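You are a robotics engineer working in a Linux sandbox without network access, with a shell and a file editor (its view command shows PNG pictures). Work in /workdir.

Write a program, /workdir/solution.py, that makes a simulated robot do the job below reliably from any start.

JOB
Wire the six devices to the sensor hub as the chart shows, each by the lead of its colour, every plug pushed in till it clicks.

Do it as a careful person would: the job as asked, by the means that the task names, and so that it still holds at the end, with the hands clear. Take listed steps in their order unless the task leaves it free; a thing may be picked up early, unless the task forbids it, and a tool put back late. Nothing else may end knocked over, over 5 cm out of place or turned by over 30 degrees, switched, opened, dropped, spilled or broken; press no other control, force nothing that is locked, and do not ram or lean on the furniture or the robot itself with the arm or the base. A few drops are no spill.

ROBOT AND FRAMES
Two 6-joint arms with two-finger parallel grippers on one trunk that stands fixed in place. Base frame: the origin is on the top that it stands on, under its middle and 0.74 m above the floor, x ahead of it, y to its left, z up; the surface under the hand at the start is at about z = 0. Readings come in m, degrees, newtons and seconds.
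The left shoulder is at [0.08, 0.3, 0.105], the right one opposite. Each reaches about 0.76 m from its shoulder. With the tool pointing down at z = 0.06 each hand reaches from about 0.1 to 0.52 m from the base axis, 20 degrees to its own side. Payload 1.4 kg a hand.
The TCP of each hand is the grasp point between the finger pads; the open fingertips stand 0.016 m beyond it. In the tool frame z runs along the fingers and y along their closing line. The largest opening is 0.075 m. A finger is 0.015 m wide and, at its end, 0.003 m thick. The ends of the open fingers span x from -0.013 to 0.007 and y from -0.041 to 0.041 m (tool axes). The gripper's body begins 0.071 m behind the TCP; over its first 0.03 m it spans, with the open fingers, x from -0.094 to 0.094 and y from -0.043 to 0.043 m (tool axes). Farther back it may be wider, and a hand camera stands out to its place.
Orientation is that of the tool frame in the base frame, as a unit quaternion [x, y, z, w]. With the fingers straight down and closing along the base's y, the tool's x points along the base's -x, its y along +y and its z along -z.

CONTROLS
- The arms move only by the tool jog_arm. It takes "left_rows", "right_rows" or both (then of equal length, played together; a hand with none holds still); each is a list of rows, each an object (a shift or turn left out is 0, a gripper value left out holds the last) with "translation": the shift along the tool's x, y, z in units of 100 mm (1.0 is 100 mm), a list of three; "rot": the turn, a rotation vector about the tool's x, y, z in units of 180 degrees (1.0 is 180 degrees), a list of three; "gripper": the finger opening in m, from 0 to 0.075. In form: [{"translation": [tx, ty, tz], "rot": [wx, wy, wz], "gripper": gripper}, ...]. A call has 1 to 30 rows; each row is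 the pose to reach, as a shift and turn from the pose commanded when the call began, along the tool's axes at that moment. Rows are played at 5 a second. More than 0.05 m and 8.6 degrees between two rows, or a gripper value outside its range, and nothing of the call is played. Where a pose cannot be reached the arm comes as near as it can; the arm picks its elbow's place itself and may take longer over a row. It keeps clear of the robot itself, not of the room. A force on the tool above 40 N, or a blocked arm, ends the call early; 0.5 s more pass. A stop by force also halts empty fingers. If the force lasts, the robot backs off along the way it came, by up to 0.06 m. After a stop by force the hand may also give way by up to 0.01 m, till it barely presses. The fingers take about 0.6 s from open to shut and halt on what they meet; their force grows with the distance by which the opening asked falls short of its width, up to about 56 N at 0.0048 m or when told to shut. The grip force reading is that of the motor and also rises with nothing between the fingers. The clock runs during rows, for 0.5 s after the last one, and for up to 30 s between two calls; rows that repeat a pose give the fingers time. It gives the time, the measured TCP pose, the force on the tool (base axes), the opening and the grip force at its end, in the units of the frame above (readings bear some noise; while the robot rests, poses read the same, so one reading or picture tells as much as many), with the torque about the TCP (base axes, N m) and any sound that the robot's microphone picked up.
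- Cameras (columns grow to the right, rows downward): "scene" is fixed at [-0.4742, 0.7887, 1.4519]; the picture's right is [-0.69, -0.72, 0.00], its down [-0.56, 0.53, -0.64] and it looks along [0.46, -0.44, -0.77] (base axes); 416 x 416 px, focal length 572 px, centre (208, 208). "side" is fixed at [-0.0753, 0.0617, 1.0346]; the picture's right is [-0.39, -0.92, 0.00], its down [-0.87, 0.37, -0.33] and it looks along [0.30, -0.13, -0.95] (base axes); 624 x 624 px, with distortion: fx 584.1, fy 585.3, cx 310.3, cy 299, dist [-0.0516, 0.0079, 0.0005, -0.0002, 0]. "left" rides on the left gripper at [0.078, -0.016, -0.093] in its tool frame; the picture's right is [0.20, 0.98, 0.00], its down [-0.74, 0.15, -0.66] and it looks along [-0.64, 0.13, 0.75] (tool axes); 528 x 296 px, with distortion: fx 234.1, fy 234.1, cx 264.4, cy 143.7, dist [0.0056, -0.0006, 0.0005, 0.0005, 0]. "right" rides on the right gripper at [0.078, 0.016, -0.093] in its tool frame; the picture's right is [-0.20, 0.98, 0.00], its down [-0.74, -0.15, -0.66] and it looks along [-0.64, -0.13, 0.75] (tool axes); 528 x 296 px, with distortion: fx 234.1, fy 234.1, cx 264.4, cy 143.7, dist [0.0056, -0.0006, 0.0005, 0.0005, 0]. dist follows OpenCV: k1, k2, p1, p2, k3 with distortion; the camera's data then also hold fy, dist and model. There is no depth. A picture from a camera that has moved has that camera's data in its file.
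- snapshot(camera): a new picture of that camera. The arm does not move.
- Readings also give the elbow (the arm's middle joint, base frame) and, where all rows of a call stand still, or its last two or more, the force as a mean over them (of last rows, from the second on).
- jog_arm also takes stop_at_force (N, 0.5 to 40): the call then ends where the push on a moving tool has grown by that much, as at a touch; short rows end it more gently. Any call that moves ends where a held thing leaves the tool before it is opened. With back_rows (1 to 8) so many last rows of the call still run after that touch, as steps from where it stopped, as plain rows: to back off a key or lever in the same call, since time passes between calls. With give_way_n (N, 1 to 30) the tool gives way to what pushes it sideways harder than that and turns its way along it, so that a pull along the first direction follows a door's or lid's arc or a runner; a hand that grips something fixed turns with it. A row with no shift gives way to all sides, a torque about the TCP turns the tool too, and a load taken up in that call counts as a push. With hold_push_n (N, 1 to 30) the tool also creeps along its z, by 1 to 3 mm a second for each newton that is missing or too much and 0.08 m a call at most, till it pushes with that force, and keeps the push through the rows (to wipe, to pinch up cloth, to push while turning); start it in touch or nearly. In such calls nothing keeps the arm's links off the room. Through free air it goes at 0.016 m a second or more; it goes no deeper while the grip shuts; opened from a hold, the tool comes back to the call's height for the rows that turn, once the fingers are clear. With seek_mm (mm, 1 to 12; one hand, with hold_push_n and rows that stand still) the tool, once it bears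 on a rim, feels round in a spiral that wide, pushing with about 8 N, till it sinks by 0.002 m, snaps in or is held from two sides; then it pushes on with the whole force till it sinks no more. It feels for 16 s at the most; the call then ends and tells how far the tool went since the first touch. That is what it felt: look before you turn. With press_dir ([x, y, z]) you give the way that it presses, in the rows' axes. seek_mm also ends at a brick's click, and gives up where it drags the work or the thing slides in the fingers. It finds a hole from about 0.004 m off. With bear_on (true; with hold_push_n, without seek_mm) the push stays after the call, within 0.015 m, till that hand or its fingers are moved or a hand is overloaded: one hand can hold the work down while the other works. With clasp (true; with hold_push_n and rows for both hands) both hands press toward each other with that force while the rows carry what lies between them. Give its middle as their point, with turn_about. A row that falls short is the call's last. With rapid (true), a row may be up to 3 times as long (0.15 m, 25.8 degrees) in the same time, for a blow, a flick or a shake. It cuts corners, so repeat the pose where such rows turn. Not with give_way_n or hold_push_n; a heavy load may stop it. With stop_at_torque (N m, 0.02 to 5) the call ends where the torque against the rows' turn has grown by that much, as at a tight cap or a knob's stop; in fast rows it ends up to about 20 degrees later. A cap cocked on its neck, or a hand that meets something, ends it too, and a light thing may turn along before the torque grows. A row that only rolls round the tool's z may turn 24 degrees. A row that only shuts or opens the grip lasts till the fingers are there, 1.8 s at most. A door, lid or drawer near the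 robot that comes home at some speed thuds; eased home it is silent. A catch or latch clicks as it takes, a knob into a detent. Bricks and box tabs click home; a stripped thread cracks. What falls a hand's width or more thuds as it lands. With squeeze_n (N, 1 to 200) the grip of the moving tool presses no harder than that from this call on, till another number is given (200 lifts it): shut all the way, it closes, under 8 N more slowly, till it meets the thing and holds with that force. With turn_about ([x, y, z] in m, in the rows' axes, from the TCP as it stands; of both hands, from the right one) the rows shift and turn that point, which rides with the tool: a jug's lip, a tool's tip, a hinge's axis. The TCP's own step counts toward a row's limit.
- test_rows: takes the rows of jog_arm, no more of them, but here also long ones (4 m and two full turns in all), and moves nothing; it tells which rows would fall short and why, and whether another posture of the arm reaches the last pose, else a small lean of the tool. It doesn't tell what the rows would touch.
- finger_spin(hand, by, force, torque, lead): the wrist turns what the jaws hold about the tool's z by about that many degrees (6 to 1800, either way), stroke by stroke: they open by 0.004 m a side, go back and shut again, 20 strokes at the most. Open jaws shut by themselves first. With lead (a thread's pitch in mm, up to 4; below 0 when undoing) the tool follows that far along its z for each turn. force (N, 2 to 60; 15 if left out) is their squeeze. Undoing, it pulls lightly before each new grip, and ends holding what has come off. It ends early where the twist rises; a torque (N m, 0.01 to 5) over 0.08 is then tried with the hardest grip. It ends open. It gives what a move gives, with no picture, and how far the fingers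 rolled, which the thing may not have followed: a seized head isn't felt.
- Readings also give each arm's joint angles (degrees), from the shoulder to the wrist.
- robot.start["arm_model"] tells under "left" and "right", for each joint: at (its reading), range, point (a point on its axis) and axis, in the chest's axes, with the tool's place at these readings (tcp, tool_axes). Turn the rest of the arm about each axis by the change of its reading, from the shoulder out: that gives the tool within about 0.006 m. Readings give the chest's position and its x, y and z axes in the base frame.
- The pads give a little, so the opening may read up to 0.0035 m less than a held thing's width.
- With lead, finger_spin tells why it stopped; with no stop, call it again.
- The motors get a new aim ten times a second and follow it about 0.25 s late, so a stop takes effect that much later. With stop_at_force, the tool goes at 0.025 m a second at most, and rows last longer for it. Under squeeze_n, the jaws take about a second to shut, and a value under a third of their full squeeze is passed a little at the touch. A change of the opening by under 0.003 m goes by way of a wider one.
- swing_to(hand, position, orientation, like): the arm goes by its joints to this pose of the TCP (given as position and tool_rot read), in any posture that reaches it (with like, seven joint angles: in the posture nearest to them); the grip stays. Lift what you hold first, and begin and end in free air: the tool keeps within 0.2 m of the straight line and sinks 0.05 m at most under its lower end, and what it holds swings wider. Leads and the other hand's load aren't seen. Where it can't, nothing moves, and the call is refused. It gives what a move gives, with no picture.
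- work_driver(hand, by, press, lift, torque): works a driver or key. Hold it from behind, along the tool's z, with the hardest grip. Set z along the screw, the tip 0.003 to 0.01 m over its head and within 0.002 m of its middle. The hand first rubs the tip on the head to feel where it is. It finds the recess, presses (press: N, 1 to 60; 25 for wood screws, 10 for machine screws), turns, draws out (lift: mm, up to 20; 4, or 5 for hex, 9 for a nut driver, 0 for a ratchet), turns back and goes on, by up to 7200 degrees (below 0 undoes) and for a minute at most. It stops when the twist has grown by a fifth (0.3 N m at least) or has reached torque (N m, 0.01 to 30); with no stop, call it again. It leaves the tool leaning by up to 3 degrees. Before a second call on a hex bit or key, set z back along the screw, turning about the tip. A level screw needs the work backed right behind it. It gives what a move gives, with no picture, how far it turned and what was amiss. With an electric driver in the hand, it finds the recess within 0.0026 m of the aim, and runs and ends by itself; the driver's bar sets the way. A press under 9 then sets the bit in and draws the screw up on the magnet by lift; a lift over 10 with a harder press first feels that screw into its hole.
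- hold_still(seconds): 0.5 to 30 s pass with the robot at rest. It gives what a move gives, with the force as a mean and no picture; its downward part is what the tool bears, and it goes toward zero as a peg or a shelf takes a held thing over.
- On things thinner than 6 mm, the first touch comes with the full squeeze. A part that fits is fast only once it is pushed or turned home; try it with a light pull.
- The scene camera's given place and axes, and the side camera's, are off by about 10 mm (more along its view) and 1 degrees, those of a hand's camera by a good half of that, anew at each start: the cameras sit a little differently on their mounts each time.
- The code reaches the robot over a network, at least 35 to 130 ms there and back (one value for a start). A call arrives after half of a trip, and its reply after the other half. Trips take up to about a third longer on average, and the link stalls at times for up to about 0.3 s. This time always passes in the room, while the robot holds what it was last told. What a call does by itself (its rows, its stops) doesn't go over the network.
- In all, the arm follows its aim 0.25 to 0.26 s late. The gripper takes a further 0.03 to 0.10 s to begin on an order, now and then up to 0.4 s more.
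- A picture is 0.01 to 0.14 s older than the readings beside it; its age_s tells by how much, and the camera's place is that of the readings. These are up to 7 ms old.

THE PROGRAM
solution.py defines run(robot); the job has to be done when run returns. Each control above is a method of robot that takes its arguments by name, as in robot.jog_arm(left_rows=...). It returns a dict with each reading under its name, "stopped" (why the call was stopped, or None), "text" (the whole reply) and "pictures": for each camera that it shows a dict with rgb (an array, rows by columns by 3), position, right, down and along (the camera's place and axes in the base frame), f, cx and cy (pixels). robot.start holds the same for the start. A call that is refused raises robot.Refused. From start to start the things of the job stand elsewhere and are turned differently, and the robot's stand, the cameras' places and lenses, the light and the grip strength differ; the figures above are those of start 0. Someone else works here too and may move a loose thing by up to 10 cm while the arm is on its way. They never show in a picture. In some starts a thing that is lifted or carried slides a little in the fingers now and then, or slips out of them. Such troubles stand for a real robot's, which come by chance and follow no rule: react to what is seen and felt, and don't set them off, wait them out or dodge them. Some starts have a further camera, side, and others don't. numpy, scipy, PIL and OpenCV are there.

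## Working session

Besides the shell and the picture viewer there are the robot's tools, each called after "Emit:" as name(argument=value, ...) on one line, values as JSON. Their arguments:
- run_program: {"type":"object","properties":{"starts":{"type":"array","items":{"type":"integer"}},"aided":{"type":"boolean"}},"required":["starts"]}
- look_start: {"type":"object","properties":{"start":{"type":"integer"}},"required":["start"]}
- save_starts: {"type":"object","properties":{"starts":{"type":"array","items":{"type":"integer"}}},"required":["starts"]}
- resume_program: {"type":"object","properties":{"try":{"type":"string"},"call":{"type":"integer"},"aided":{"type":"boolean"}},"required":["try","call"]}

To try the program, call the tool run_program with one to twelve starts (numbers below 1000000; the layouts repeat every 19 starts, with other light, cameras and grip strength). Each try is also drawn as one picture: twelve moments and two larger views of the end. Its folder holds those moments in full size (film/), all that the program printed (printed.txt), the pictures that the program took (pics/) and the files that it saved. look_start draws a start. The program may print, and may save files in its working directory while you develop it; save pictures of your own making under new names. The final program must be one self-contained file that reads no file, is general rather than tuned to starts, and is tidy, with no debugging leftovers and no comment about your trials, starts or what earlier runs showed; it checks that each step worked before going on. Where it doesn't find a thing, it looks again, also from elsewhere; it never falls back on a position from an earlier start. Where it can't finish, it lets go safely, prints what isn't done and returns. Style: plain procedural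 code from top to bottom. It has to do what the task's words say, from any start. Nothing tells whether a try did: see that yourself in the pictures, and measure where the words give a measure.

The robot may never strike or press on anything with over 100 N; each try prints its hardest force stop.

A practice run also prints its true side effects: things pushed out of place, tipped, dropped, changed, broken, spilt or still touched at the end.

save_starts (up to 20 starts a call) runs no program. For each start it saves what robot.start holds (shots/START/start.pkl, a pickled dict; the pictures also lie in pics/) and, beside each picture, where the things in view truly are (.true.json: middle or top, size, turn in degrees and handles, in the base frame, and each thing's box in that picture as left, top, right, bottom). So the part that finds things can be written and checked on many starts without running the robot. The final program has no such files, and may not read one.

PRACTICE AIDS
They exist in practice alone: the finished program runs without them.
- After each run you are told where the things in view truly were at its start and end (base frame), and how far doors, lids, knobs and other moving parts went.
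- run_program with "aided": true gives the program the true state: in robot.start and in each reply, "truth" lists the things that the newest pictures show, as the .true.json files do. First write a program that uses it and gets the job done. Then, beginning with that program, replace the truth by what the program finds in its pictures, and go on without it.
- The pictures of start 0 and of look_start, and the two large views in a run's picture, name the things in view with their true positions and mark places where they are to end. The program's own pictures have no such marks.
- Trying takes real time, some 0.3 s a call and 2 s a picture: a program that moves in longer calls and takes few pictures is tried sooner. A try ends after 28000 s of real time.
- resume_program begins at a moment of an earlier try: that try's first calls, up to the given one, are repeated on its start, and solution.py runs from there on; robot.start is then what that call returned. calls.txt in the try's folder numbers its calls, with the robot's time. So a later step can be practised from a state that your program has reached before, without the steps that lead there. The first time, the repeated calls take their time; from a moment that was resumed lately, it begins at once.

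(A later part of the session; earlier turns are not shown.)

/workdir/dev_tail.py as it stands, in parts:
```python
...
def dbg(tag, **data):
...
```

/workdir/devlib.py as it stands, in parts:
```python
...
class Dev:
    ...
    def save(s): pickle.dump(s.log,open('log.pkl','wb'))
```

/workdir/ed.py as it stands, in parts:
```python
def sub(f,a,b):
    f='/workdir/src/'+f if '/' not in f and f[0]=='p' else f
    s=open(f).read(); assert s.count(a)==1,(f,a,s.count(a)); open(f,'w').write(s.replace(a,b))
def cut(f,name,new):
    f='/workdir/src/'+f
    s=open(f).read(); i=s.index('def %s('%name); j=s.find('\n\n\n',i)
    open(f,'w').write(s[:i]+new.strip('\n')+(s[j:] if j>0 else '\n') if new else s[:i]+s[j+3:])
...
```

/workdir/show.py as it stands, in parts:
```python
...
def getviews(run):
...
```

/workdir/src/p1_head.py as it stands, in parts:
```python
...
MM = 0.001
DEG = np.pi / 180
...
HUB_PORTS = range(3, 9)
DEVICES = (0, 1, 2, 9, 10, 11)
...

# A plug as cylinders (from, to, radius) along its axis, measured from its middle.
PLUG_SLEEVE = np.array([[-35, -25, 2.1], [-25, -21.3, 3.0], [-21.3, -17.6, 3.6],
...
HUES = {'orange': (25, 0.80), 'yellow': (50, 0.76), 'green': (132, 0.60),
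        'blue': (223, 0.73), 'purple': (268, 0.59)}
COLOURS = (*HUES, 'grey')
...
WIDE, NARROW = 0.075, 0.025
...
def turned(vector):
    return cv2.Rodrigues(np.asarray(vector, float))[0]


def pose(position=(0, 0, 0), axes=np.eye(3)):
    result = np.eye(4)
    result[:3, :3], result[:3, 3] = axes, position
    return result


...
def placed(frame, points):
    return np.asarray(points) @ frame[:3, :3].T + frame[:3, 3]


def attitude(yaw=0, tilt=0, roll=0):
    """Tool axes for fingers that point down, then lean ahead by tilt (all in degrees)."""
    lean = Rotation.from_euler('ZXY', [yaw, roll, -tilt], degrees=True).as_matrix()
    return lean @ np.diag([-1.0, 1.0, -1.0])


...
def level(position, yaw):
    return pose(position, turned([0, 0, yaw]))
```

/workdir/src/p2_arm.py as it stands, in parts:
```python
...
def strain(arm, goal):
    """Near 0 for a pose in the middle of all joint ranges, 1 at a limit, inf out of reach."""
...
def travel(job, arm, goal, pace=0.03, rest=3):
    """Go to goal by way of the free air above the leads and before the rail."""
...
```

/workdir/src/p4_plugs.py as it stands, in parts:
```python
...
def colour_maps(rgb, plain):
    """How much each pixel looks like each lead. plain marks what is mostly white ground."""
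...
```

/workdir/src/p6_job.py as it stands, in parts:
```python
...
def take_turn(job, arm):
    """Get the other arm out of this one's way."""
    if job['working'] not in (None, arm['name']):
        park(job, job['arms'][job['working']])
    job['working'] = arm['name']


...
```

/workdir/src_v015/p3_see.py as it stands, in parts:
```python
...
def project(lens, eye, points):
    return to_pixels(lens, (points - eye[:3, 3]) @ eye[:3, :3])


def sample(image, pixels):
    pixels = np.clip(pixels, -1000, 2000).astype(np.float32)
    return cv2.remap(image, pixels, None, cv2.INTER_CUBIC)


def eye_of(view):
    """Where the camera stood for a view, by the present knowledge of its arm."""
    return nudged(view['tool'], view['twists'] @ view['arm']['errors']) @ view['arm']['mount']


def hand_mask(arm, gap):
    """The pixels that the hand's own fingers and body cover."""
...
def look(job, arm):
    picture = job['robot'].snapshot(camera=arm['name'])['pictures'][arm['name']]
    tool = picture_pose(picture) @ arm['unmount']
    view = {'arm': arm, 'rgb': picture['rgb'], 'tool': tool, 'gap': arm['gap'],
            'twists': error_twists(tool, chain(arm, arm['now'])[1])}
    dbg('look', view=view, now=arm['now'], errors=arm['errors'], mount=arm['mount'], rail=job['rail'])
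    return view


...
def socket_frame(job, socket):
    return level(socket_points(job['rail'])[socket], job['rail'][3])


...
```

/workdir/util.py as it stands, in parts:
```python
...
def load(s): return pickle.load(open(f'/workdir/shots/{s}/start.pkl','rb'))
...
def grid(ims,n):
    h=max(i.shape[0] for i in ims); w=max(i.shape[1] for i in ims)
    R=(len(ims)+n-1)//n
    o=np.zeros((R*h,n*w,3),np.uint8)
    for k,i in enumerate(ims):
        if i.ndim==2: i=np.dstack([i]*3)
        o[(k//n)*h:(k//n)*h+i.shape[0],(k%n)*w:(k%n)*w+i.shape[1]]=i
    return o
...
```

```bash
cd /workdir; ls; cat build.py; cat src/dev_tail.py 2>/dev/null || cat dev_tail.py
```

```text
a1.py
a2.py
a3.py
a4.py
a5.py
al.py
al2.py
al3.py
al4.py
am.py
b2.py
ba1.pkl
ba1.py
ba13.pkl
ba2.pkl
ba2.py
ba3.py
ba6.pkl
ba8.pkl
ba_common.py
br.py
build.py
cal1.pkl
cal13.pkl
cal2.pkl
cal6.pkl
cal8.pkl
det1.pkl
det13.pkl
det2.pkl
det6.pkl
det8.pkl
dev_tail.py
devlib.py
devlib2.py
ed.py
f1.py
f2.py
kin.py
lib.py
mv.py
o1.txt
o2.txt
old_p6_v1.txt
pics
runs
shots
show.py
solution.py
src
src_v015
start0
t1.py
t10.py
t11.py
t12.py
t2.py
t3.py
t4.py
t5.py
t6.py
t7.pkl
t7.py
t8.py
t9.py
util.py
v
vis.py
vis2.py
"""build.py final | LIMIT | LIMIT RUN TIME TAG [experiment.py]: join src/p*.py into solution.py"""
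import glob,sys,re,pickle,base64,zlib
a=sys.argv[1:]
src=''.join(open(f).read() for f in sorted(glob.glob('/workdir/src/p*.py')))
if a==['final']:
    src=''.join(l for l in src.splitlines(True) if not l.lstrip().startswith('dbg('))
else:
    src+=open('/workdir/dev_tail.py').read()+'\n_LIMIT = %s\n_RESUME = None\n'%(a[0] if a else 1500)
    if a[1:]:
        d=(glob.glob(f'/workdir/runs/{a[1]}') or glob.glob(f'/workdir/runs/{a[1]}*'))[0]
        tag,t,c,blob=[k for k in pickle.load(open(d+'/check.pkl','rb')) if k[1]<=float(a[2]) and k[0]==a[3]][-1]
        src+='_RESUME = (%d, %r, %r)\n'%(c,base64.b64encode(zlib.compress(blob)),t)
        if a[4:]: src+=open(a[4]).read()
        print('resume try',d.split('/')[-1],'call',c,'time',t)
compile(src,'solution.py','exec'); open('/workdir/solution.py','w').write(src); print(len(src.splitlines()),'lines')


import pickle as _pickle, traceback as _tb, time as _time
_LOG = []
_CHECK = []
_STATE = {'clock': 0, 'truth': None, 'calls': 0}


def dbg(tag, **data):
    import copy
    if tag == 'job':
        _STATE['job'] = data['job']; return
    if tag in ('checkpoint', 'grip'):
        job = _STATE['job']
        rays = {n: a['lens'].pop('rays') for n, a in job['arms'].items()}
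        blob = _pickle.dumps(({k: v for k, v in job.items() if k != 'robot'}, data))
        for n, a in job['arms'].items(): a['lens']['rays'] = rays[n]
        _CHECK.append((tag, _STATE['clock'], _STATE['calls'], blob))
        if tag == 'checkpoint': return
    if tag == 'look':
        v = data.pop('view')
        data.update(arm=v['arm']['name'], png=cv2.imencode('.png', v['rgb'])[1].tobytes(), tool=v['tool'], twists=v['twists'], gap=v['gap'])
    _LOG.append((tag, _STATE['clock'], _STATE['calls'], copy.deepcopy(data), _STATE['truth']))
    if _STATE['clock'] > _LIMIT and not _STATE.get('over'):
        _STATE['over'] = True
        raise TimeoutError('dev limit')


class _Proxy:
    def __init__(s, robot):
        s.robot = robot; s.start = robot.start; s.Refused = robot.Refused

    def __getattr__(s, name):
        def call(**k):
            r = getattr(s.robot, name)(**k)
            _STATE['calls'] += 1
            _STATE['clock'] = r.get('clock', _STATE['clock']); _STATE['truth'] = r.get('truth')
            extra = {a: b for a, b in r.items() if a not in s.start and not a.startswith(('left', 'right', 'chest', 'clock', 'text', 'pictures')) and 'joints allow' not in a and 'mean' not in a and a not in ('taken', 'truth')}
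            if name != 'snapshot':
                _LOG.append(('reply', _STATE['clock'], _STATE['calls'], dict(extra=extra, stopped=r.get('stopped'), **{a: r.get(a) for a in ('left_ft_force', 'right_ft_force', 'left_finger_gap', 'right_finger_gap', 'left_grasp_force', 'right_grasp_force')}), None))
            return r
        return call


_run = run


def run(robot):
    try:
        if _RESUME:
            import base64, zlib
            job, data = _pickle.loads(zlib.decompress(base64.b64decode(_RESUME[1])))
            _STATE.update(job=job, calls=_RESUME[0], clock=_RESUME[2])
            for a in job['arms'].values():
                m = a['lens']['matrix']
                a['lens'] = make_lens(dict(rgb=np.zeros((296, 528)), f=m[0, 0], fy=m[1, 1], cx=m[0, 2], cy=m[1, 2], dist=a['lens']['distortion']))
            job['robot'] = _Proxy(robot)
            experiment(job, data)
        else:
            _run(_Proxy(robot))
    except Exception:
        print(_tb.format_exc()[-500:] if 'dev limit' not in _tb.format_exc() else 'dev limit')
    job = _STATE.get('job', {})
    _pickle.dump(_CHECK, open('check.pkl', 'wb'))
    print('filled', len(job.get('filled', {})), 'clock', _STATE['clock'])
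    _pickle.dump((_LOG, robot.start, {k: v for k, v in job.items() if k not in ('robot', 'sightings')}), open('log.pkl', 'wb'))


def experiment(job, data):
    wire_up(job)


def PARKING(job):
    return False
```

```bash
cd /workdir && cat lib.py mv.py ed.py b2.py; ls runs | tr '\n' ' '; ls shots | tr '\n' ' '
```

```text
import os; os.environ['OMP_NUM_THREADS']='1'; os.environ['OPENBLAS_NUM_THREADS']='1'
import glob,pickle,time,sys
DBG=[]
def dbg(tag,**k): DBG.append((tag,k))
exec(''.join(open(f).read() for f in sorted(glob.glob('/workdir/src/p*.py'))))
from util import save,grid,up,load
np.set_printoptions(precision=2,suppress=True,linewidth=190)
"""mv.py RUN s:v s:v ...: grid of views from several starts"""
from show import *
a=sys.argv[1:]; ims=[]; C={}
for x in a[1:]:
    s,k=x.split(':')
    if s not in C: C[s]=getviews(a[0]+'_start'+s)[0]
    ims.append(draw(C[s][int(k)],x))
save('t',grid(ims,2 if len(ims)<5 else 3))
def sub(f,a,b):
    f='/workdir/src/'+f if '/' not in f and f[0]=='p' else f
    s=open(f).read(); assert s.count(a)==1,(f,a,s.count(a)); open(f,'w').write(s.replace(a,b))
def cut(f,name,new):
    f='/workdir/src/'+f
    s=open(f).read(); i=s.index('def %s('%name); j=s.find('\n\n\n',i)
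    open(f,'w').write(s[:i]+new.strip('\n')+(s[j:] if j>0 else '\n') if new else s[:i]+s[j+3:])
H,A,S,P,C,J='p1_head.py','p2_arm.py','p3_see.py','p4_plugs.py','p5_chart.py','p6_job.py'
"""b2.py RUN: br.py, with clean attempts folded"""
import subprocess,sys,re,glob
runs=[r.split('/')[-1] for a in sys.argv[1:] for r in sorted(glob.glob('runs/%s*'%a))]
out=subprocess.run(['python3','br.py']+runs,capture_output=True,text=True); print(out.stderr[-500:],end='')
line=''; 
for l in out.stdout.splitlines():
    if l.endswith(' OK') and len(re.findall(r' L\d',l))==1 and '[' not in l and '<' not in l and 'GAVE' not in l and 'nopath' not in l:
        line+=' %s%s%s%s'%(l.split()[2][0],re.search(r'>s(\d+)',l).group(1),'' if re.search(r'>0 ',l) else 'e','^' if 'arch' in l else ''); continue
    if re.fullmatch(r'\d+ v\d+ \w+ ',l): line+=' ?'; continue
    if line: print('  ok:'+line); line=''
    print(l)
if line: print('  ok:'+line)
002_start8 003_start8 004_start8 005_start1 005_start13 005_start2 005_start6 005_start8 006_start8 007_start8 008_start8 009_start8 010_start8 011_start8 012_start8 013_start1 013_start13 013_start2 013_start6 014_start0 014_start1 014_start13 014_start2 014_start6 014_start8 015_start0 015_start1 015_start2 015_start6 015_start8 016_start0 017_start0 018_start0 019_start0 019_start1 019_start13 019_start2 019_start6 019_start8 020_start0 021_start0 022_start0 022_start13 022_start2 022_start3 022_start4 022_start6 0 1 10 11 12 13 14 15 16 17 18 2 3 4 5 6 7 8 9 
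```

View /workdir/start0/pics/000_scene.png

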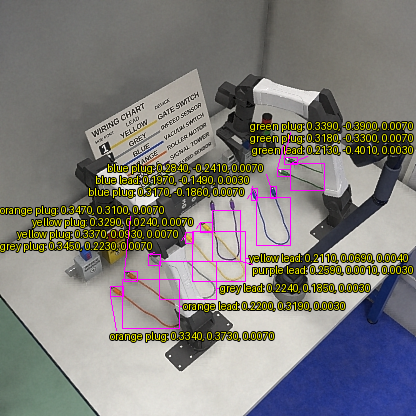

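```bash
cd /workdir && cat show.py | head -60; cat util.py | head -40; python3 mv.py 022 2:0 2:2 2:3 2:4 4:7 4:10
```

```text
"""show.py RUN [from to]: digest of a dev log"""
from lib import *
def loadrun(run):
    d=(glob.glob(f'/workdir/runs/{run}') or glob.glob(f'/workdir/runs/{run}*'))[0]; return pickle.load(open(d+'/log.pkl','rb'))
def P(T): return '%.0f,%.0f,%.1f y%.0f p%.0f'%(*(T[:3,3]*1e3),yaw_of(T)/DEG,np.arcsin(T[2,0])/DEG)
def tr(truth,col,T):
    ts=[t for t in truth or [] if t['name']==col+' plug']
    if not ts: return ''
    t=min(ts,key=lambda t:np.linalg.norm(t['centre']-T[:3,3])); return ' err %s y%.0f tilt%s'%(((T[:3,3]-t['centre'])*1e3).round(1),(yaw_of(T)/DEG-t['yaw'])%180-90,t['tilt'])
def digest(run,t0=0,t1=1e9,skip=('move','reply','look','sockets','extra')):
    L,st,job=loadrun(run); col=''; n=-1
    for tag,t,c,d,truth in L:
        if tag=='look': n+=1
        col=d.get('colour',col)
        if not t0<=t<=t1: continue
        if tag=='reply':
            ex={k[:60]:str(v)[:60] for k,v in d['extra'].items() if not k.startswith('stop') and not (k=='heard' and v=='snap')}
            if d['stopped'] or ex: print('%.0f'%t,c,'REPLY',(d['stopped'] or '')[:85],ex or '',d['left_ft_force'] if d['stopped'] else '',d['right_ft_force'] if d['stopped'] else '')
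        if tag=='stopped':
            if not d['why']: print('%.0f'%t,c,'OUT OF REACH',d['text'][-150:])
            continue
        if tag in skip: continue
        h='%.0f c%d v%d %s'%(t,c,n,tag)
        if tag=='move': print(h,d['arm'][0],(d['goal'][:3,3]*1e3).round(),'off',(d['off'][:3]*1e3).round(1),(d['off'][3:]/DEG).round(1),'rest',d['rest'],'T' if d['touching'] else '')
        elif tag=='sockets': print(h,{int(k):tuple((v[1:]*1e3).round(1).tolist()) for k,v in d['offsets'].items()},(d['rail'][:2]*1e3).round(1))
        elif tag=='search': print(h,col,[P(p)+' m%.2f'%m+tr(truth,col,p) for p,m in d['plugs']])
        elif tag in('hover','joint'): print(h,P(d['plug']),'m%.2f'%d['miss'],tr(truth,col,d['plug']))
        elif tag=='held': print(h,(d['held'][:3,3]*1e3).round(1),'p%.1f'%(np.arctan2(d['held'][2,0],-d['held'][0,0])/DEG),'y%.1f'%(d['held'][1,0]/DEG),'m%.2f'%d['miss'],tr(truth,col,d['plug']))
        elif tag=='lined': print(h,d['socket'],((d['tip']-d['target'])*1e3).round(1),'roll',d['roll'],tr(truth,col,d['plug']))
        elif tag=='push': print(h,d['force'],(d['tip']*1e3).round(1),d['heard'].strip())
        elif tag=='choice': print(h,col,d['socket'],P(d['plug']))
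        elif tag=='tips': print(h,d['arm'],(d['shift']*1e3).round(1),d['miss'].round(1))
        elif tag=='grip': print(h,d['gap'],d['ok'])
        elif tag=='no path': print(h,(d['goal'][:3,3]*1e3).round())
        else: print(h,{k:(v.round(3).tolist() if isinstance(v,np.ndarray) else v) for k,v in d.items()})
def getviews(run):
    L,st,job=loadrun(run); V=[]
    for tag,t,c,d,truth in L:
        if tag=='look':
            arm=dict(job['arms'][d['arm']],errors=d['errors'],mount=d['mount'])
            V.append(dict(arm=arm,rgb=cv2.imdecode(np.frombuffer(d['png'],np.uint8),1),tool=d['tool'],twists=d['twists'],gap=d['gap'],rail=d['rail'],truth=truth,t=t,fits=[]))
        elif V and tag in('hover','held'): V[-1]['fits'].append((tag,d))
        elif V and tag=='search': V[-1]['fits']+=[(tag,dict(plug=p,miss=m,colour=d['colour'])) for p,m in d['plugs']]
    return V,job
def draw(v,k='',f=1.0,crop=None):
    im=v['rgb'].copy(); im=up(im,f) if f!=1 else im
    for tag,d in v['fits']:
        e=(project(v['arm']['lens'],eye_of(v),placed(d['plug'],[[-0.014,0,0],[0.025,0,0]]))+0.5)*f-0.5
        cv2.arrowedLine(im,tuple(e[0].round().astype(int)),tuple(e[1].round().astype(int)),(255,0,0),1)
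    if crop: im=im[int(crop[1]*f):int(crop[3]*f),int(crop[0]*f):int(crop[2]*f)]
    im=np.ascontiguousarray(im[::-1,::-1]); cv2.putText(im,str(k),(3,14),0,0.5,(0,255,255),1); return im
if __name__=='__main__':
    a=sys.argv
    if len(a)>2 and a[2]=='v':
        V,job=getviews(a[1]); save('t',grid([draw(V[int(k)],k) for k in a[3:]],2 if len(a)<9 else 3))
    elif len(a)>4: digest(a[1],float(a[2]),float(a[3]),skip=a[4].split(','))
    else: digest(a[1],*map(float,a[2:4]))
import pickle, json, numpy as np, cv2, glob, os
def load(s): return pickle.load(open(f'/workdir/shots/{s}/start.pkl','rb'))
def save(name,rgb): cv2.imwrite(f'/workdir/v/{name}.png',cv2.cvtColor(np.ascontiguousarray(rgb),cv2.COLOR_RGB2BGR))
def grid(ims,n):
    h=max(i.shape[0] for i in ims); w=max(i.shape[1] for i in ims)
    R=(len(ims)+n-1)//n
    o=np.zeros((R*h,n*w,3),np.uint8)
    for k,i in enumerate(ims):
        if i.ndim==2: i=np.dstack([i]*3)
        o[(k//n)*h:(k//n)*h+i.shape[0],(k%n)*w:(k%n)*w+i.shape[1]]=i
    return o
def up(i,f): return cv2.resize(i,None,fx=f,fy=f,interpolation=cv2.INTER_CUBIC)
from scipy.spatial.transform import Rotation as Rot
np.set_printoptions(precision=4,suppress=True,linewidth=170)
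def camR(p):
    M=np.array([p['right'],p['down'],p['along']]).T
    u,_,v=np.linalg.svd(M); return u@v
def proj(p,X,R=None,t=None):
    R=camR(p) if R is None else R; t=np.array(p['position']) if t is None else t
    c=(np.asarray(X)-t)@R
    z=np.maximum(c[...,2],1e-3); x=c[...,0]/z; y=c[...,1]/z
    k1,k2,p1,p2,k3=p.get('dist',np.zeros(5)); r2=np.minimum(x*x+y*y,4); s=1+r2*(k1+r2*(k2+r2*k3))
    return np.stack([p['f']*(x*s+2*p1*x*y+p2*(r2+2*x*x))+p['cx'],p.get('fy',p['f'])*(y*s+p1*(r2+2*y*y)+2*p2*x*y)+p['cy']],-1)
def warp(p,X,R=None,t=None):
    uv=proj(p,X,R,t).astype(np.float32)
    return cv2.remap(p['rgb'],uv[...,0],uv[...,1],cv2.INTER_CUBIC)
```

View /workdir/v/t.png

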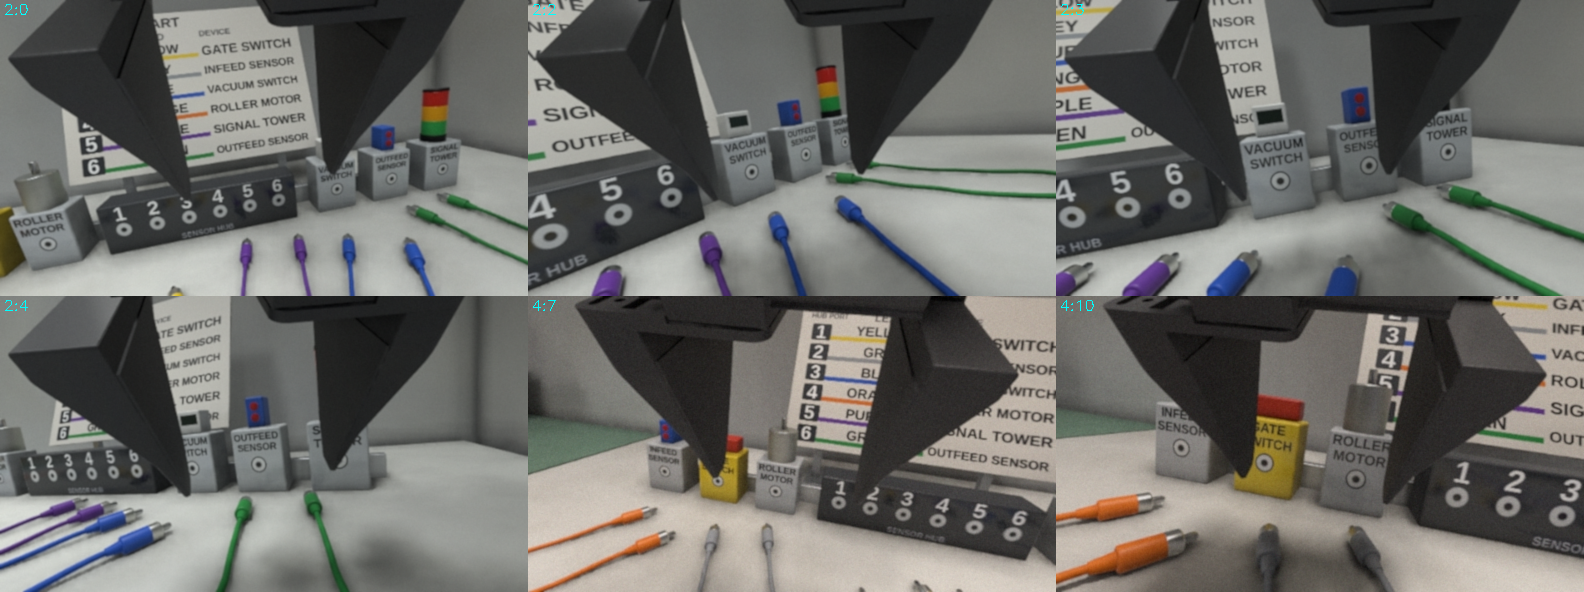

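```bash
cd /workdir && cat > c1.py <<'E'
from show import *
import json
print([ (t['name']) for t in json.load(open(glob.glob('shots/2/pics/*side.true.json')[0]))] if 0 else '')
ims=[]
for run in ['022_start0','022_start2','022_start3','022_start4','022_start6','022_start13','019_start1','019_start8']:
    V,job=getviews(run); V=V[:16]; job['rail']=V[-1]['rail']; row=[]
    for v in V: v['arm']=dict(v['arm'],errors=[w for w in V if w['arm']['name']==v['arm']['name']][-1]['arm']['errors'],mount=[w for w in V if w['arm']['name']==v['arm']['name']][-1]['arm']['mount'])
    for s in DEVICES:
        F=socket_frame(job,s); y,z=np.meshgrid(np.arange(32,-32,-0.5)*MM,np.arange(45,-5,-0.5)*MM)
        pts=placed(F,np.dstack([0*y,y,z])); best=None
        for k,v in enumerate(V):
            eye=eye_of(v); px=project(v['arm']['lens'],eye,pts)
            free=sample(1-hand_mask(v['arm'],v['gap']).astype(np.float32),px)
            area=abs(np.cross(px[0,-1]-px[0,0],px[-1,0]-px[0,0]))
            q=area*(free[10:-10,8:-8].min()>0.5)
            if best is None or q>best[0]: best=(q,k,sample(v['rgb'],px))
        im=np.ascontiguousarray(up(best[2],1.5)); cv2.putText(im,'%d %.0f'%(best[1],best[0]**.5),(3,14),0,0.5,(0,255,255),1); ims.append(im)
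save('t',grid(ims,6))
E
python3 c1.py 2>&1 | tail -5
```

```text
/workdir/c1.py:14: DeprecationWarning: Arrays of 2-dimensional vectors are deprecated. Use arrays of 3-dimensional vectors instead. (deprecated in NumPy 2.0)
  area=abs(np.cross(px[0,-1]-px[0,0],px[-1,0]-px[0,0]))
```

View /workdir/v/t.png

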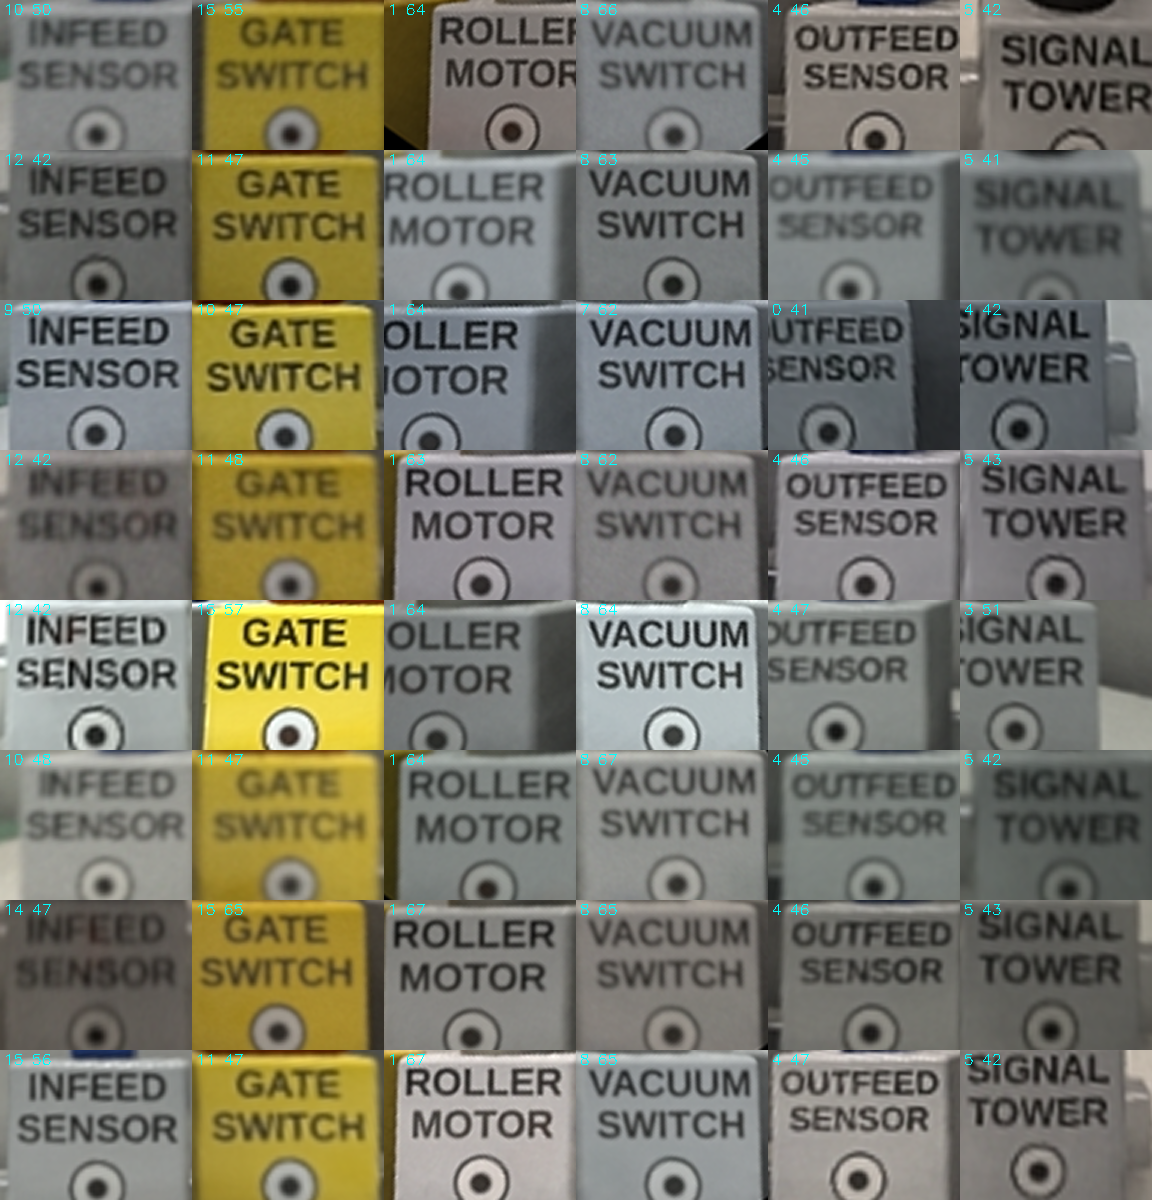

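```bash
cd /workdir && cat > c2.py <<'E'
from show import *
def views(run,n=16):
    V,job=getviews(run); V=V[:n]
    for v in V: v['arm']=job['arms'][v['arm']['name']]
    return V,job
if __name__=='__main__':
  ims=[]
  back,lean=float(sys.argv[1]),float(sys.argv[2])
  for run,ks in [('022_start2',(0,1,7,8)),('022_start4',(0,1,7,8))]:
    V,job=views(run)
    for k in ks:
        v=V[k]; F=level(job['rail'][:3],job['rail'][3])@pose([back,0,0.045],turned([0,lean*DEG,0]))
        y,z=np.meshgrid(np.arange(220,-220,-1.2)*MM,np.arange(280,-20,-1.2)*MM)
        px=project(v['arm']['lens'],eye_of(v),placed(F,np.dstack([0*y,y,z]))); im=np.ascontiguousarray(sample(v['rgb'],px))
        for a in range(0,440,50): im[:,int(a/1.2)]=im[:,int(a/1.2)]*0.6
        for a in range(0,300,50): im[int(a/1.2)]=im[int(a/1.2)]*0.6
        ims.append(im)
  save('t',grid(ims,4))
E
python3 c2.py 0.09 20
```

```text
(no output)
```

View /workdir/v/t.png

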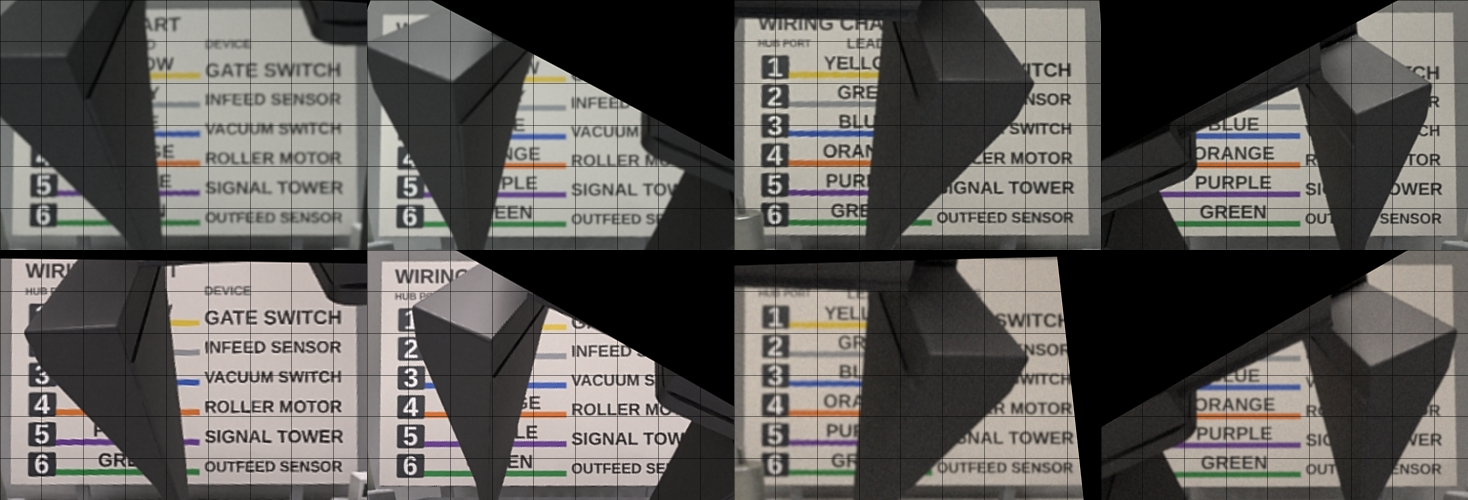

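```bash
cd /workdir && cat > src/p5_chart.py <<'E'
# ---------------------------------------------------------------- the chart

def flattened(view, frame, left, right, top, bottom, step):
    """What a view shows of a rectangle in a frame's y-z plane: the image, its free part and its size in the view."""
    y, z = np.meshgrid(np.arange(left, right, -step), np.arange(top, bottom, -step))
    pixels = project(view['arm']['lens'], eye_of(view), placed(frame, np.dstack([0 * y, y, z])))
    free = sample(1 - hand_mask(view['arm'], view['gap']).astype(np.float32), pixels) > 0.5
    size = cv2.contourArea(pixels[[0, 0, -1, -1], [0, -1, -1, 0]].astype(np.float32))
    return sample(view['rgb'], pixels), free, size


def ink_of(image, stroke):
    """How much darker than the ground each pixel of print is, given the widest stroke in pixels."""
    light = cv2.GaussianBlur(image.mean(2, dtype=np.float32), (0, 0), stroke / 12) + 2
    return 1 - light / ndimage.grey_closing(light, stroke)


def label_words(job, views, socket):
    """The two words above a device's socket, as images from the view that shows them best."""
    words = []
    for top, bottom in LABEL_LINES:
        shown = [flattened(view, socket_frame(job, socket), LABEL_HALF, -LABEL_HALF, top, bottom, 0.5 * MM)
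                 for view in views]
        image, _, _ = max(shown, key=lambda one: one[2] * one[1].mean() ** 20)
        ink = ink_of(image, 15)
        strength = np.sort(ink, axis=0)[-8:].mean(0)
        columns = np.nonzero(strength > 0.45 * np.percentile(strength, 90))[0]
        words.append(ink[:, columns.min():columns.max() + 1] if len(columns) > 20 else ink)
    return words


def word_likeness(ink, word):
    """How well a word, at any size, matches something in a strip of print."""
    sized = [cv2.resize(word, None, fx=scale, fy=scale, interpolation=cv2.INTER_AREA)
             for scale in np.geomspace(0.45, 0.85, 22)]
    return max(cv2.matchTemplate(ink, one, cv2.TM_CCOEFF_NORMED).max() for one in sized)


def chart_evidence(job, views):
    """For each row of the chart, how well each device's name and each colour fit it."""
    chart = level(job['rail'][:3], job['rail'][3]) @ pose(CHART_FOOT, turned([0, CHART_LEAN, 0]))
    labels = [label_words(job, views, socket) for socket in DEVICES]
    names, lines = np.zeros((2, len(CHART_ROWS), len(DEVICES), 2))[0], np.zeros((len(CHART_ROWS), len(COLOURS)))
    for view in views:
        maps = colour_maps(view['rgb'], ~hand_mask(view['arm'], view['gap']))[0]
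        tints = dict(view, rgb=np.dstack([maps[colour] for colour in HUES]).astype(np.float32))
        for row, z in enumerate(CHART_ROWS):
            image, free, _ = flattened(view, chart, *CHART_NAMES, z + 0.018, z - 0.018, MM)
            if free.mean() > 0.4:
                ink = ink_of(image, 11) * free
                names[row] = np.maximum(names[row], [[word_likeness(ink, word) for word in label] for label in labels])
            image, free, _ = flattened(tints, chart, *CHART_LINES, z + 0.012, z - 0.016, 2 * MM)
            lines[row, :len(HUES)] += (image * free[..., None]).max(0).sum(0)
    return names.mean(2), lines / np.maximum(lines.sum(0), 10)


def pairing(scores):
    """The column that goes with each row, and by how much that beats the next best pairing."""
    rows, columns = linear_sum_assignment(-scores)
    totals = []
    for barred in zip(rows, columns):
        others = scores.copy()
        others[barred] = -1
        totals.append(others[linear_sum_assignment(-others)].sum())
    return columns, scores[rows, columns].sum() - max(totals)


def read_chart(job):
    """The port and the device's socket for each colour, or None. It looks till the reading is clear."""
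    for name, back, aside, z in CHART_VIEWS:
        arm = job['arms'][name]
        take_turn(job, arm)
        place = [job['rail'][0] - back, job['rail'][1] + aside, z]
        if travel(job, arm, pose(place, attitude(tilt=40)), pace=0.04):
            job['views'].append(look(job, arm))
        (devices, sure_names), (colours, sure_lines) = map(pairing, chart_evidence(job, job['views']))
        dbg('note', s='chart %.2f %.2f' % (sure_names, sure_lines))
        if sure_names > 0.15 and sure_lines > 0.4:
            return {COLOURS[colour]: (port, DEVICES[device])
                    for port, colour, device in zip(HUB_PORTS, colours, devices)}
    return None


E
python3 - <<'E'
from ed import *
sub(H,"# A plug as cylinders","""# The two lines of a device's label, from its socket.
LABEL_LINES, LABEL_HALF = np.array([(41, 27), (27, 13)]) * MM, 29 * MM

# The chart leans behind the hub, with a row for each port: a line of the lead's colour and the device's name.
CHART_FOOT, CHART_LEAN = (0.09, 0, 0.045), 20 * DEG
CHART_ROWS = np.linspace(0.195, 0.018, 6)
CHART_LINES, CHART_NAMES = (0.15, -0.02), (-0.015, -0.205)
CHART_VIEWS = [('right', 0.19, -0.08, 0.17), ('right', 0.16, -0.14, 0.2), ('right', 0.2, -0.25, 0.12),
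               ('left', 0.2, 0.25, 0.12), ('left', 0.18, 0, 0.17), ('left', 0.14, 0.32, 0.1), ('right', 0.14, -0.32, 0.1)]

# A plug as cylinders""")
E
cat > c3.py <<'E'
from c2 import *
for run in ['022_start0','022_start2','022_start3','022_start4','022_start6','022_start13','019_start1','019_start8']:
    V,job=views(run,14); t=time.time()
    N,Ln=chart_evidence(job,V); a,b=pairing(N),pairing(Ln)
    print(run,a[0],'%.2f'%a[1],b[0],'%.2f'%b[1],'own',N[range(6),a[0]],'%.1fs'%(time.time()-t))
print(N,Ln)
E
python3 c3.py
```

```text
Traceback (most recent call last):
  File "/workdir/c3.py", line 4, in <module>
    N,Ln=chart_evidence(job,V); a,b=pairing(N),pairing(Ln)
         ~~~~~~~~~~~~~~^^^^^^^
  File "<string>", line 784, in chart_evidence
  File "<string>", line 741, in flattened
  File "<string>", line 391, in sample
cv2.error: OpenCV(4.12.0) /io/opencv/modules/imgproc/src/imgwarp.cpp:1799: error: (-215:Assertion failed) _src.channels() <= 4 in function 'remap'
```

```bash
cd /workdir && python3 - <<'E'
from ed import *
cut(C,'flattened','''
def flattened(view, frame, left, right, top, bottom, step):
    """The pixels of a rectangle in a frame's y-z plane, and which of them the hand leaves free."""
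    y, z = np.meshgrid(np.arange(left, right, -step), np.arange(top, bottom, -step))
    pixels = project(view['arm']['lens'], eye_of(view), placed(frame, np.dstack([0 * y, y, z])))
    return pixels, sample(1 - view['hand'].astype(np.float32), pixels) > 0.5
''')
cut(C,'label_words','''
def label_words(job, socket):
    """The two words above a device's socket, each from the view that shows it whole and largest."""
    def worth(view):
        pixels, free = flattened(view, *line)
        return free.mean() ** 20 * cv2.contourArea(pixels[[0, 0, -1, -1], [0, -1, -1, 0]].astype(np.float32))

    words = []
    for top, bottom in LABEL_LINES:
        line = socket_frame(job, socket), LABEL_HALF, -LABEL_HALF, top, bottom, 0.5 * MM
        view = max(job['views'], key=worth)
        ink = ink_of(sample(view['rgb'], flattened(view, *line)[0]), 15)
        strength = np.sort(ink, axis=0)[-8:].mean(0)
        columns = np.nonzero(strength > 0.45 * np.percentile(strength, 90))[0]
        words.append(ink[:, columns.min():columns.max() + 1] if len(columns) > 20 else ink)
    return words
''')
cut(C,'chart_evidence','''
def chart_evidence(job):
    """For each row of the chart, how well each device's name and each colour fit it."""
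    chart = level(job['rail'][:3], job['rail'][3]) @ pose(CHART_FOOT, turned([0, CHART_LEAN, 0]))
    labels = [label_words(job, socket) for socket in DEVICES]
    names, lines = np.zeros((len(CHART_ROWS), len(DEVICES), 2)), np.zeros((len(CHART_ROWS), len(COLOURS)))
    for view in job['views']:
        maps = colour_maps(view['rgb'], ~view['hand'])[0]
        for row, z in enumerate(CHART_ROWS):
            pixels, free = flattened(view, chart, *CHART_NAMES, z + 0.018, z - 0.018, MM)
            if free.mean() > 0.4:
                ink = ink_of(sample(view['rgb'], pixels), 11) * free
                names[row] = np.maximum(names[row], [[word_likeness(ink, word) for word in label] for label in labels])
            pixels, free = flattened(view, chart, *CHART_LINES, z + 0.012, z - 0.016, 2 * MM)
            for k, colour in enumerate(HUES):
                lines[row, k] += (sample(maps[colour].astype(np.float32), pixels) * free).max(0).sum()
    return names.mean(2), lines / np.maximum(lines.sum(0), 10)
''')
sub(C,"chart_evidence(job, job['views'])","chart_evidence(job)")
sub(S,"""    view = {'arm': arm, 'rgb': picture['rgb'], 'tool': tool, 'gap': arm['gap'],
""","""    view = {'arm': arm, 'rgb': picture['rgb'], 'tool': tool, 'gap': arm['gap'], 'hand': hand_mask(arm, arm['gap']),
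""")
E
sed -i "s/N,Ln=chart_evidence(job,V)/job['views']=[dict(v,hand=hand_mask(v['arm'],v['gap'])) for v in V]; N,Ln=chart_evidence(job)/" c3.py; python3 c3.py
```

```text
022_start0 [1 0 3 2 5 4] 0.04 [1 5 3 0 4 2] 0.94 own [0.75 0.86 0.92 0.96 0.96 0.98] 2.2s
022_start2 [1 0 3 2 5 4] 0.21 [1 5 3 0 4 2] 1.00 own [0.56 0.91 0.88 0.91 0.94 0.9 ] 2.0s
022_start3 [0 4 3 2 1 5] 0.00 [1 5 3 0 4 2] 1.00 own [0.   0.7  0.96 0.95 1.   1.  ] 1.9s
022_start4 [1 0 3 2 5 4] 0.12 [1 5 3 0 4 2] 1.00 own [0.7  1.   0.92 0.88 0.95 0.98] 1.8s
022_start6 [0 1 3 2 5 4] 0.00 [1 5 3 0 4 2] 0.99 own [0.   0.   0.94 0.92 0.95 0.93] 1.6s
022_start13 [1 0 3 2 5 4] 0.19 [1 5 3 0 4 2] 1.00 own [0.69 0.89 0.96 0.95 0.96 0.93] 1.9s
019_start1 [5 0 3 2 1 4] 0.02 [1 5 3 0 4 2] 0.99 own [0.53 1.   0.98 0.9  0.94 1.  ] 2.2s
019_start8 [1 0 3 2 5 4] 0.00 [1 5 3 0 4 2] 0.99 own [0.   0.7  0.95 0.95 0.96 1.  ] 1.9s
[[0.   0.   0.   0.   0.   0.  ]
 [0.7  0.63 0.57 0.61 0.69 0.57]
 [0.63 0.83 0.64 0.95 0.69 0.62]
 [0.64 0.67 0.95 0.63 0.64 0.65]
 [0.62 0.64 0.6  0.63 0.63 0.96]
 [1.   1.   1.   1.   1.   1.  ]] [[0.   0.99 0.   0.   0.   0.  ]
 [0.   0.   0.   0.   0.   0.  ]
 [0.   0.   0.   1.   0.   0.  ]
 [0.99 0.01 0.   0.   0.   0.  ]
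 [0.   0.   0.   0.   1.   0.  ]
 [0.01 0.   1.   0.   0.   0.  ]]
```

```bash
cd /workdir && python3 - <<'E'
from ed import *
sub(C,"""                ink = ink_of(sample(view['rgb'], pixels), 11) * free
""","""                ink = np.where(free, ink_of(sample(view['rgb'], pixels), 11), np.indices(free.shape).sum(0) % 2 / 3)
""")
E
cat > c4.py <<'E'
from c2 import *
import itertools
V,job=views('022_start2',1)
for name in('right','left'):
  arm=job['arms'][name]; arm['errors']=arm['errors']*0; hand=hand_mask(arm,WIDE); res=[]
  for back,aside,z,tilt,yaw in itertools.product((0.12,0.16,0.2),(-0.16,-0.12,-0.08,-0.04,0,0.04),(0.14,0.18,0.22,0.26,0.3),(30,40,50,60,70),(0,)):
    worst=1;st=0;size=0
    chart=pose([0.45,0,0.035])@pose(CHART_FOOT,turned([0,CHART_LEAN,0]))
    tool=pose([0.45-back,aside,z],attitude(yaw,tilt))
    v=dict(arm=arm,tool=tool,twists=np.zeros((6,22)),hand=hand)
    px,free=flattened(v,chart,0.03,-0.215,0.225,-0.01,0.005)
    if free.mean()>0.9:
        st=max(strain(arm,pose([dx,dy,0])@tool) for dx,dy in((0.03,0.09),(-0.03,0.09),(0.03,-0.09),(-0.03,-0.09)))
        res.append((round(free.mean(),2),round(np.linalg.norm(px[0,0]-px[0,-1])),back,aside,z,tilt,round(st,2)))
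  print(name); [print(np.array(r)) for r in sorted(res,reverse=True)[:14]]
E
python3 c4.py
```

```text
right
[  1.   114.     0.2   -0.04   0.3   50.      inf]
[  1.   113.     0.2   -0.04   0.22  60.     0.79]
[  1.   111.     0.2   -0.04   0.18  70.     0.63]
[  1.   108.     0.2   -0.04   0.14  70.     0.63]
[  0.99 119.     0.2   -0.04   0.3   30.      inf]
[  0.99 117.     0.2   -0.04   0.26  40.      inf]
[  0.99 115.     0.2   -0.04   0.3   40.      inf]
[  0.99 114.     0.2   -0.04   0.26  50.      inf]
[  0.99 111.     0.2   -0.04   0.18  60.     0.61]
[  0.98 122.     0.2   -0.04   0.26  30.      inf]
[  0.98 117.     0.2   -0.08   0.3   50.      inf]
[  0.98 115.     0.2   -0.08   0.22  60.     0.73]
[  0.98 114.     0.2   -0.04   0.22  50.     0.88]
[  0.98 110.     0.2   -0.04   0.14  60.     0.46]
left
[  0.99 114.     0.2   -0.12   0.3   40.      inf]
[  0.99 113.     0.2   -0.12   0.3   50.      inf]
[  0.99 113.     0.2   -0.12   0.26  50.      inf]
[  0.99 112.     0.2   -0.12   0.22  60.      inf]
[  0.99 110.     0.2   -0.12   0.18  70.      inf]
[  0.99 107.     0.2   -0.12   0.14  70.      inf]
[  0.98 124.     0.16  -0.12   0.3   40.      inf]
[  0.98 123.     0.16  -0.12   0.26  50.      inf]
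[  0.98 121.     0.16  -0.12   0.22  60.      inf]
[  0.98 118.     0.2   -0.12   0.3   30.      inf]
[  0.98 118.     0.16  -0.12   0.18  70.      inf]
[  0.98 116.     0.2   -0.12   0.26  40.      inf]
[  0.98 113.     0.2   -0.12   0.22  50.      inf]
[  0.98 111.     0.2   -0.16   0.3   50.      inf]
```

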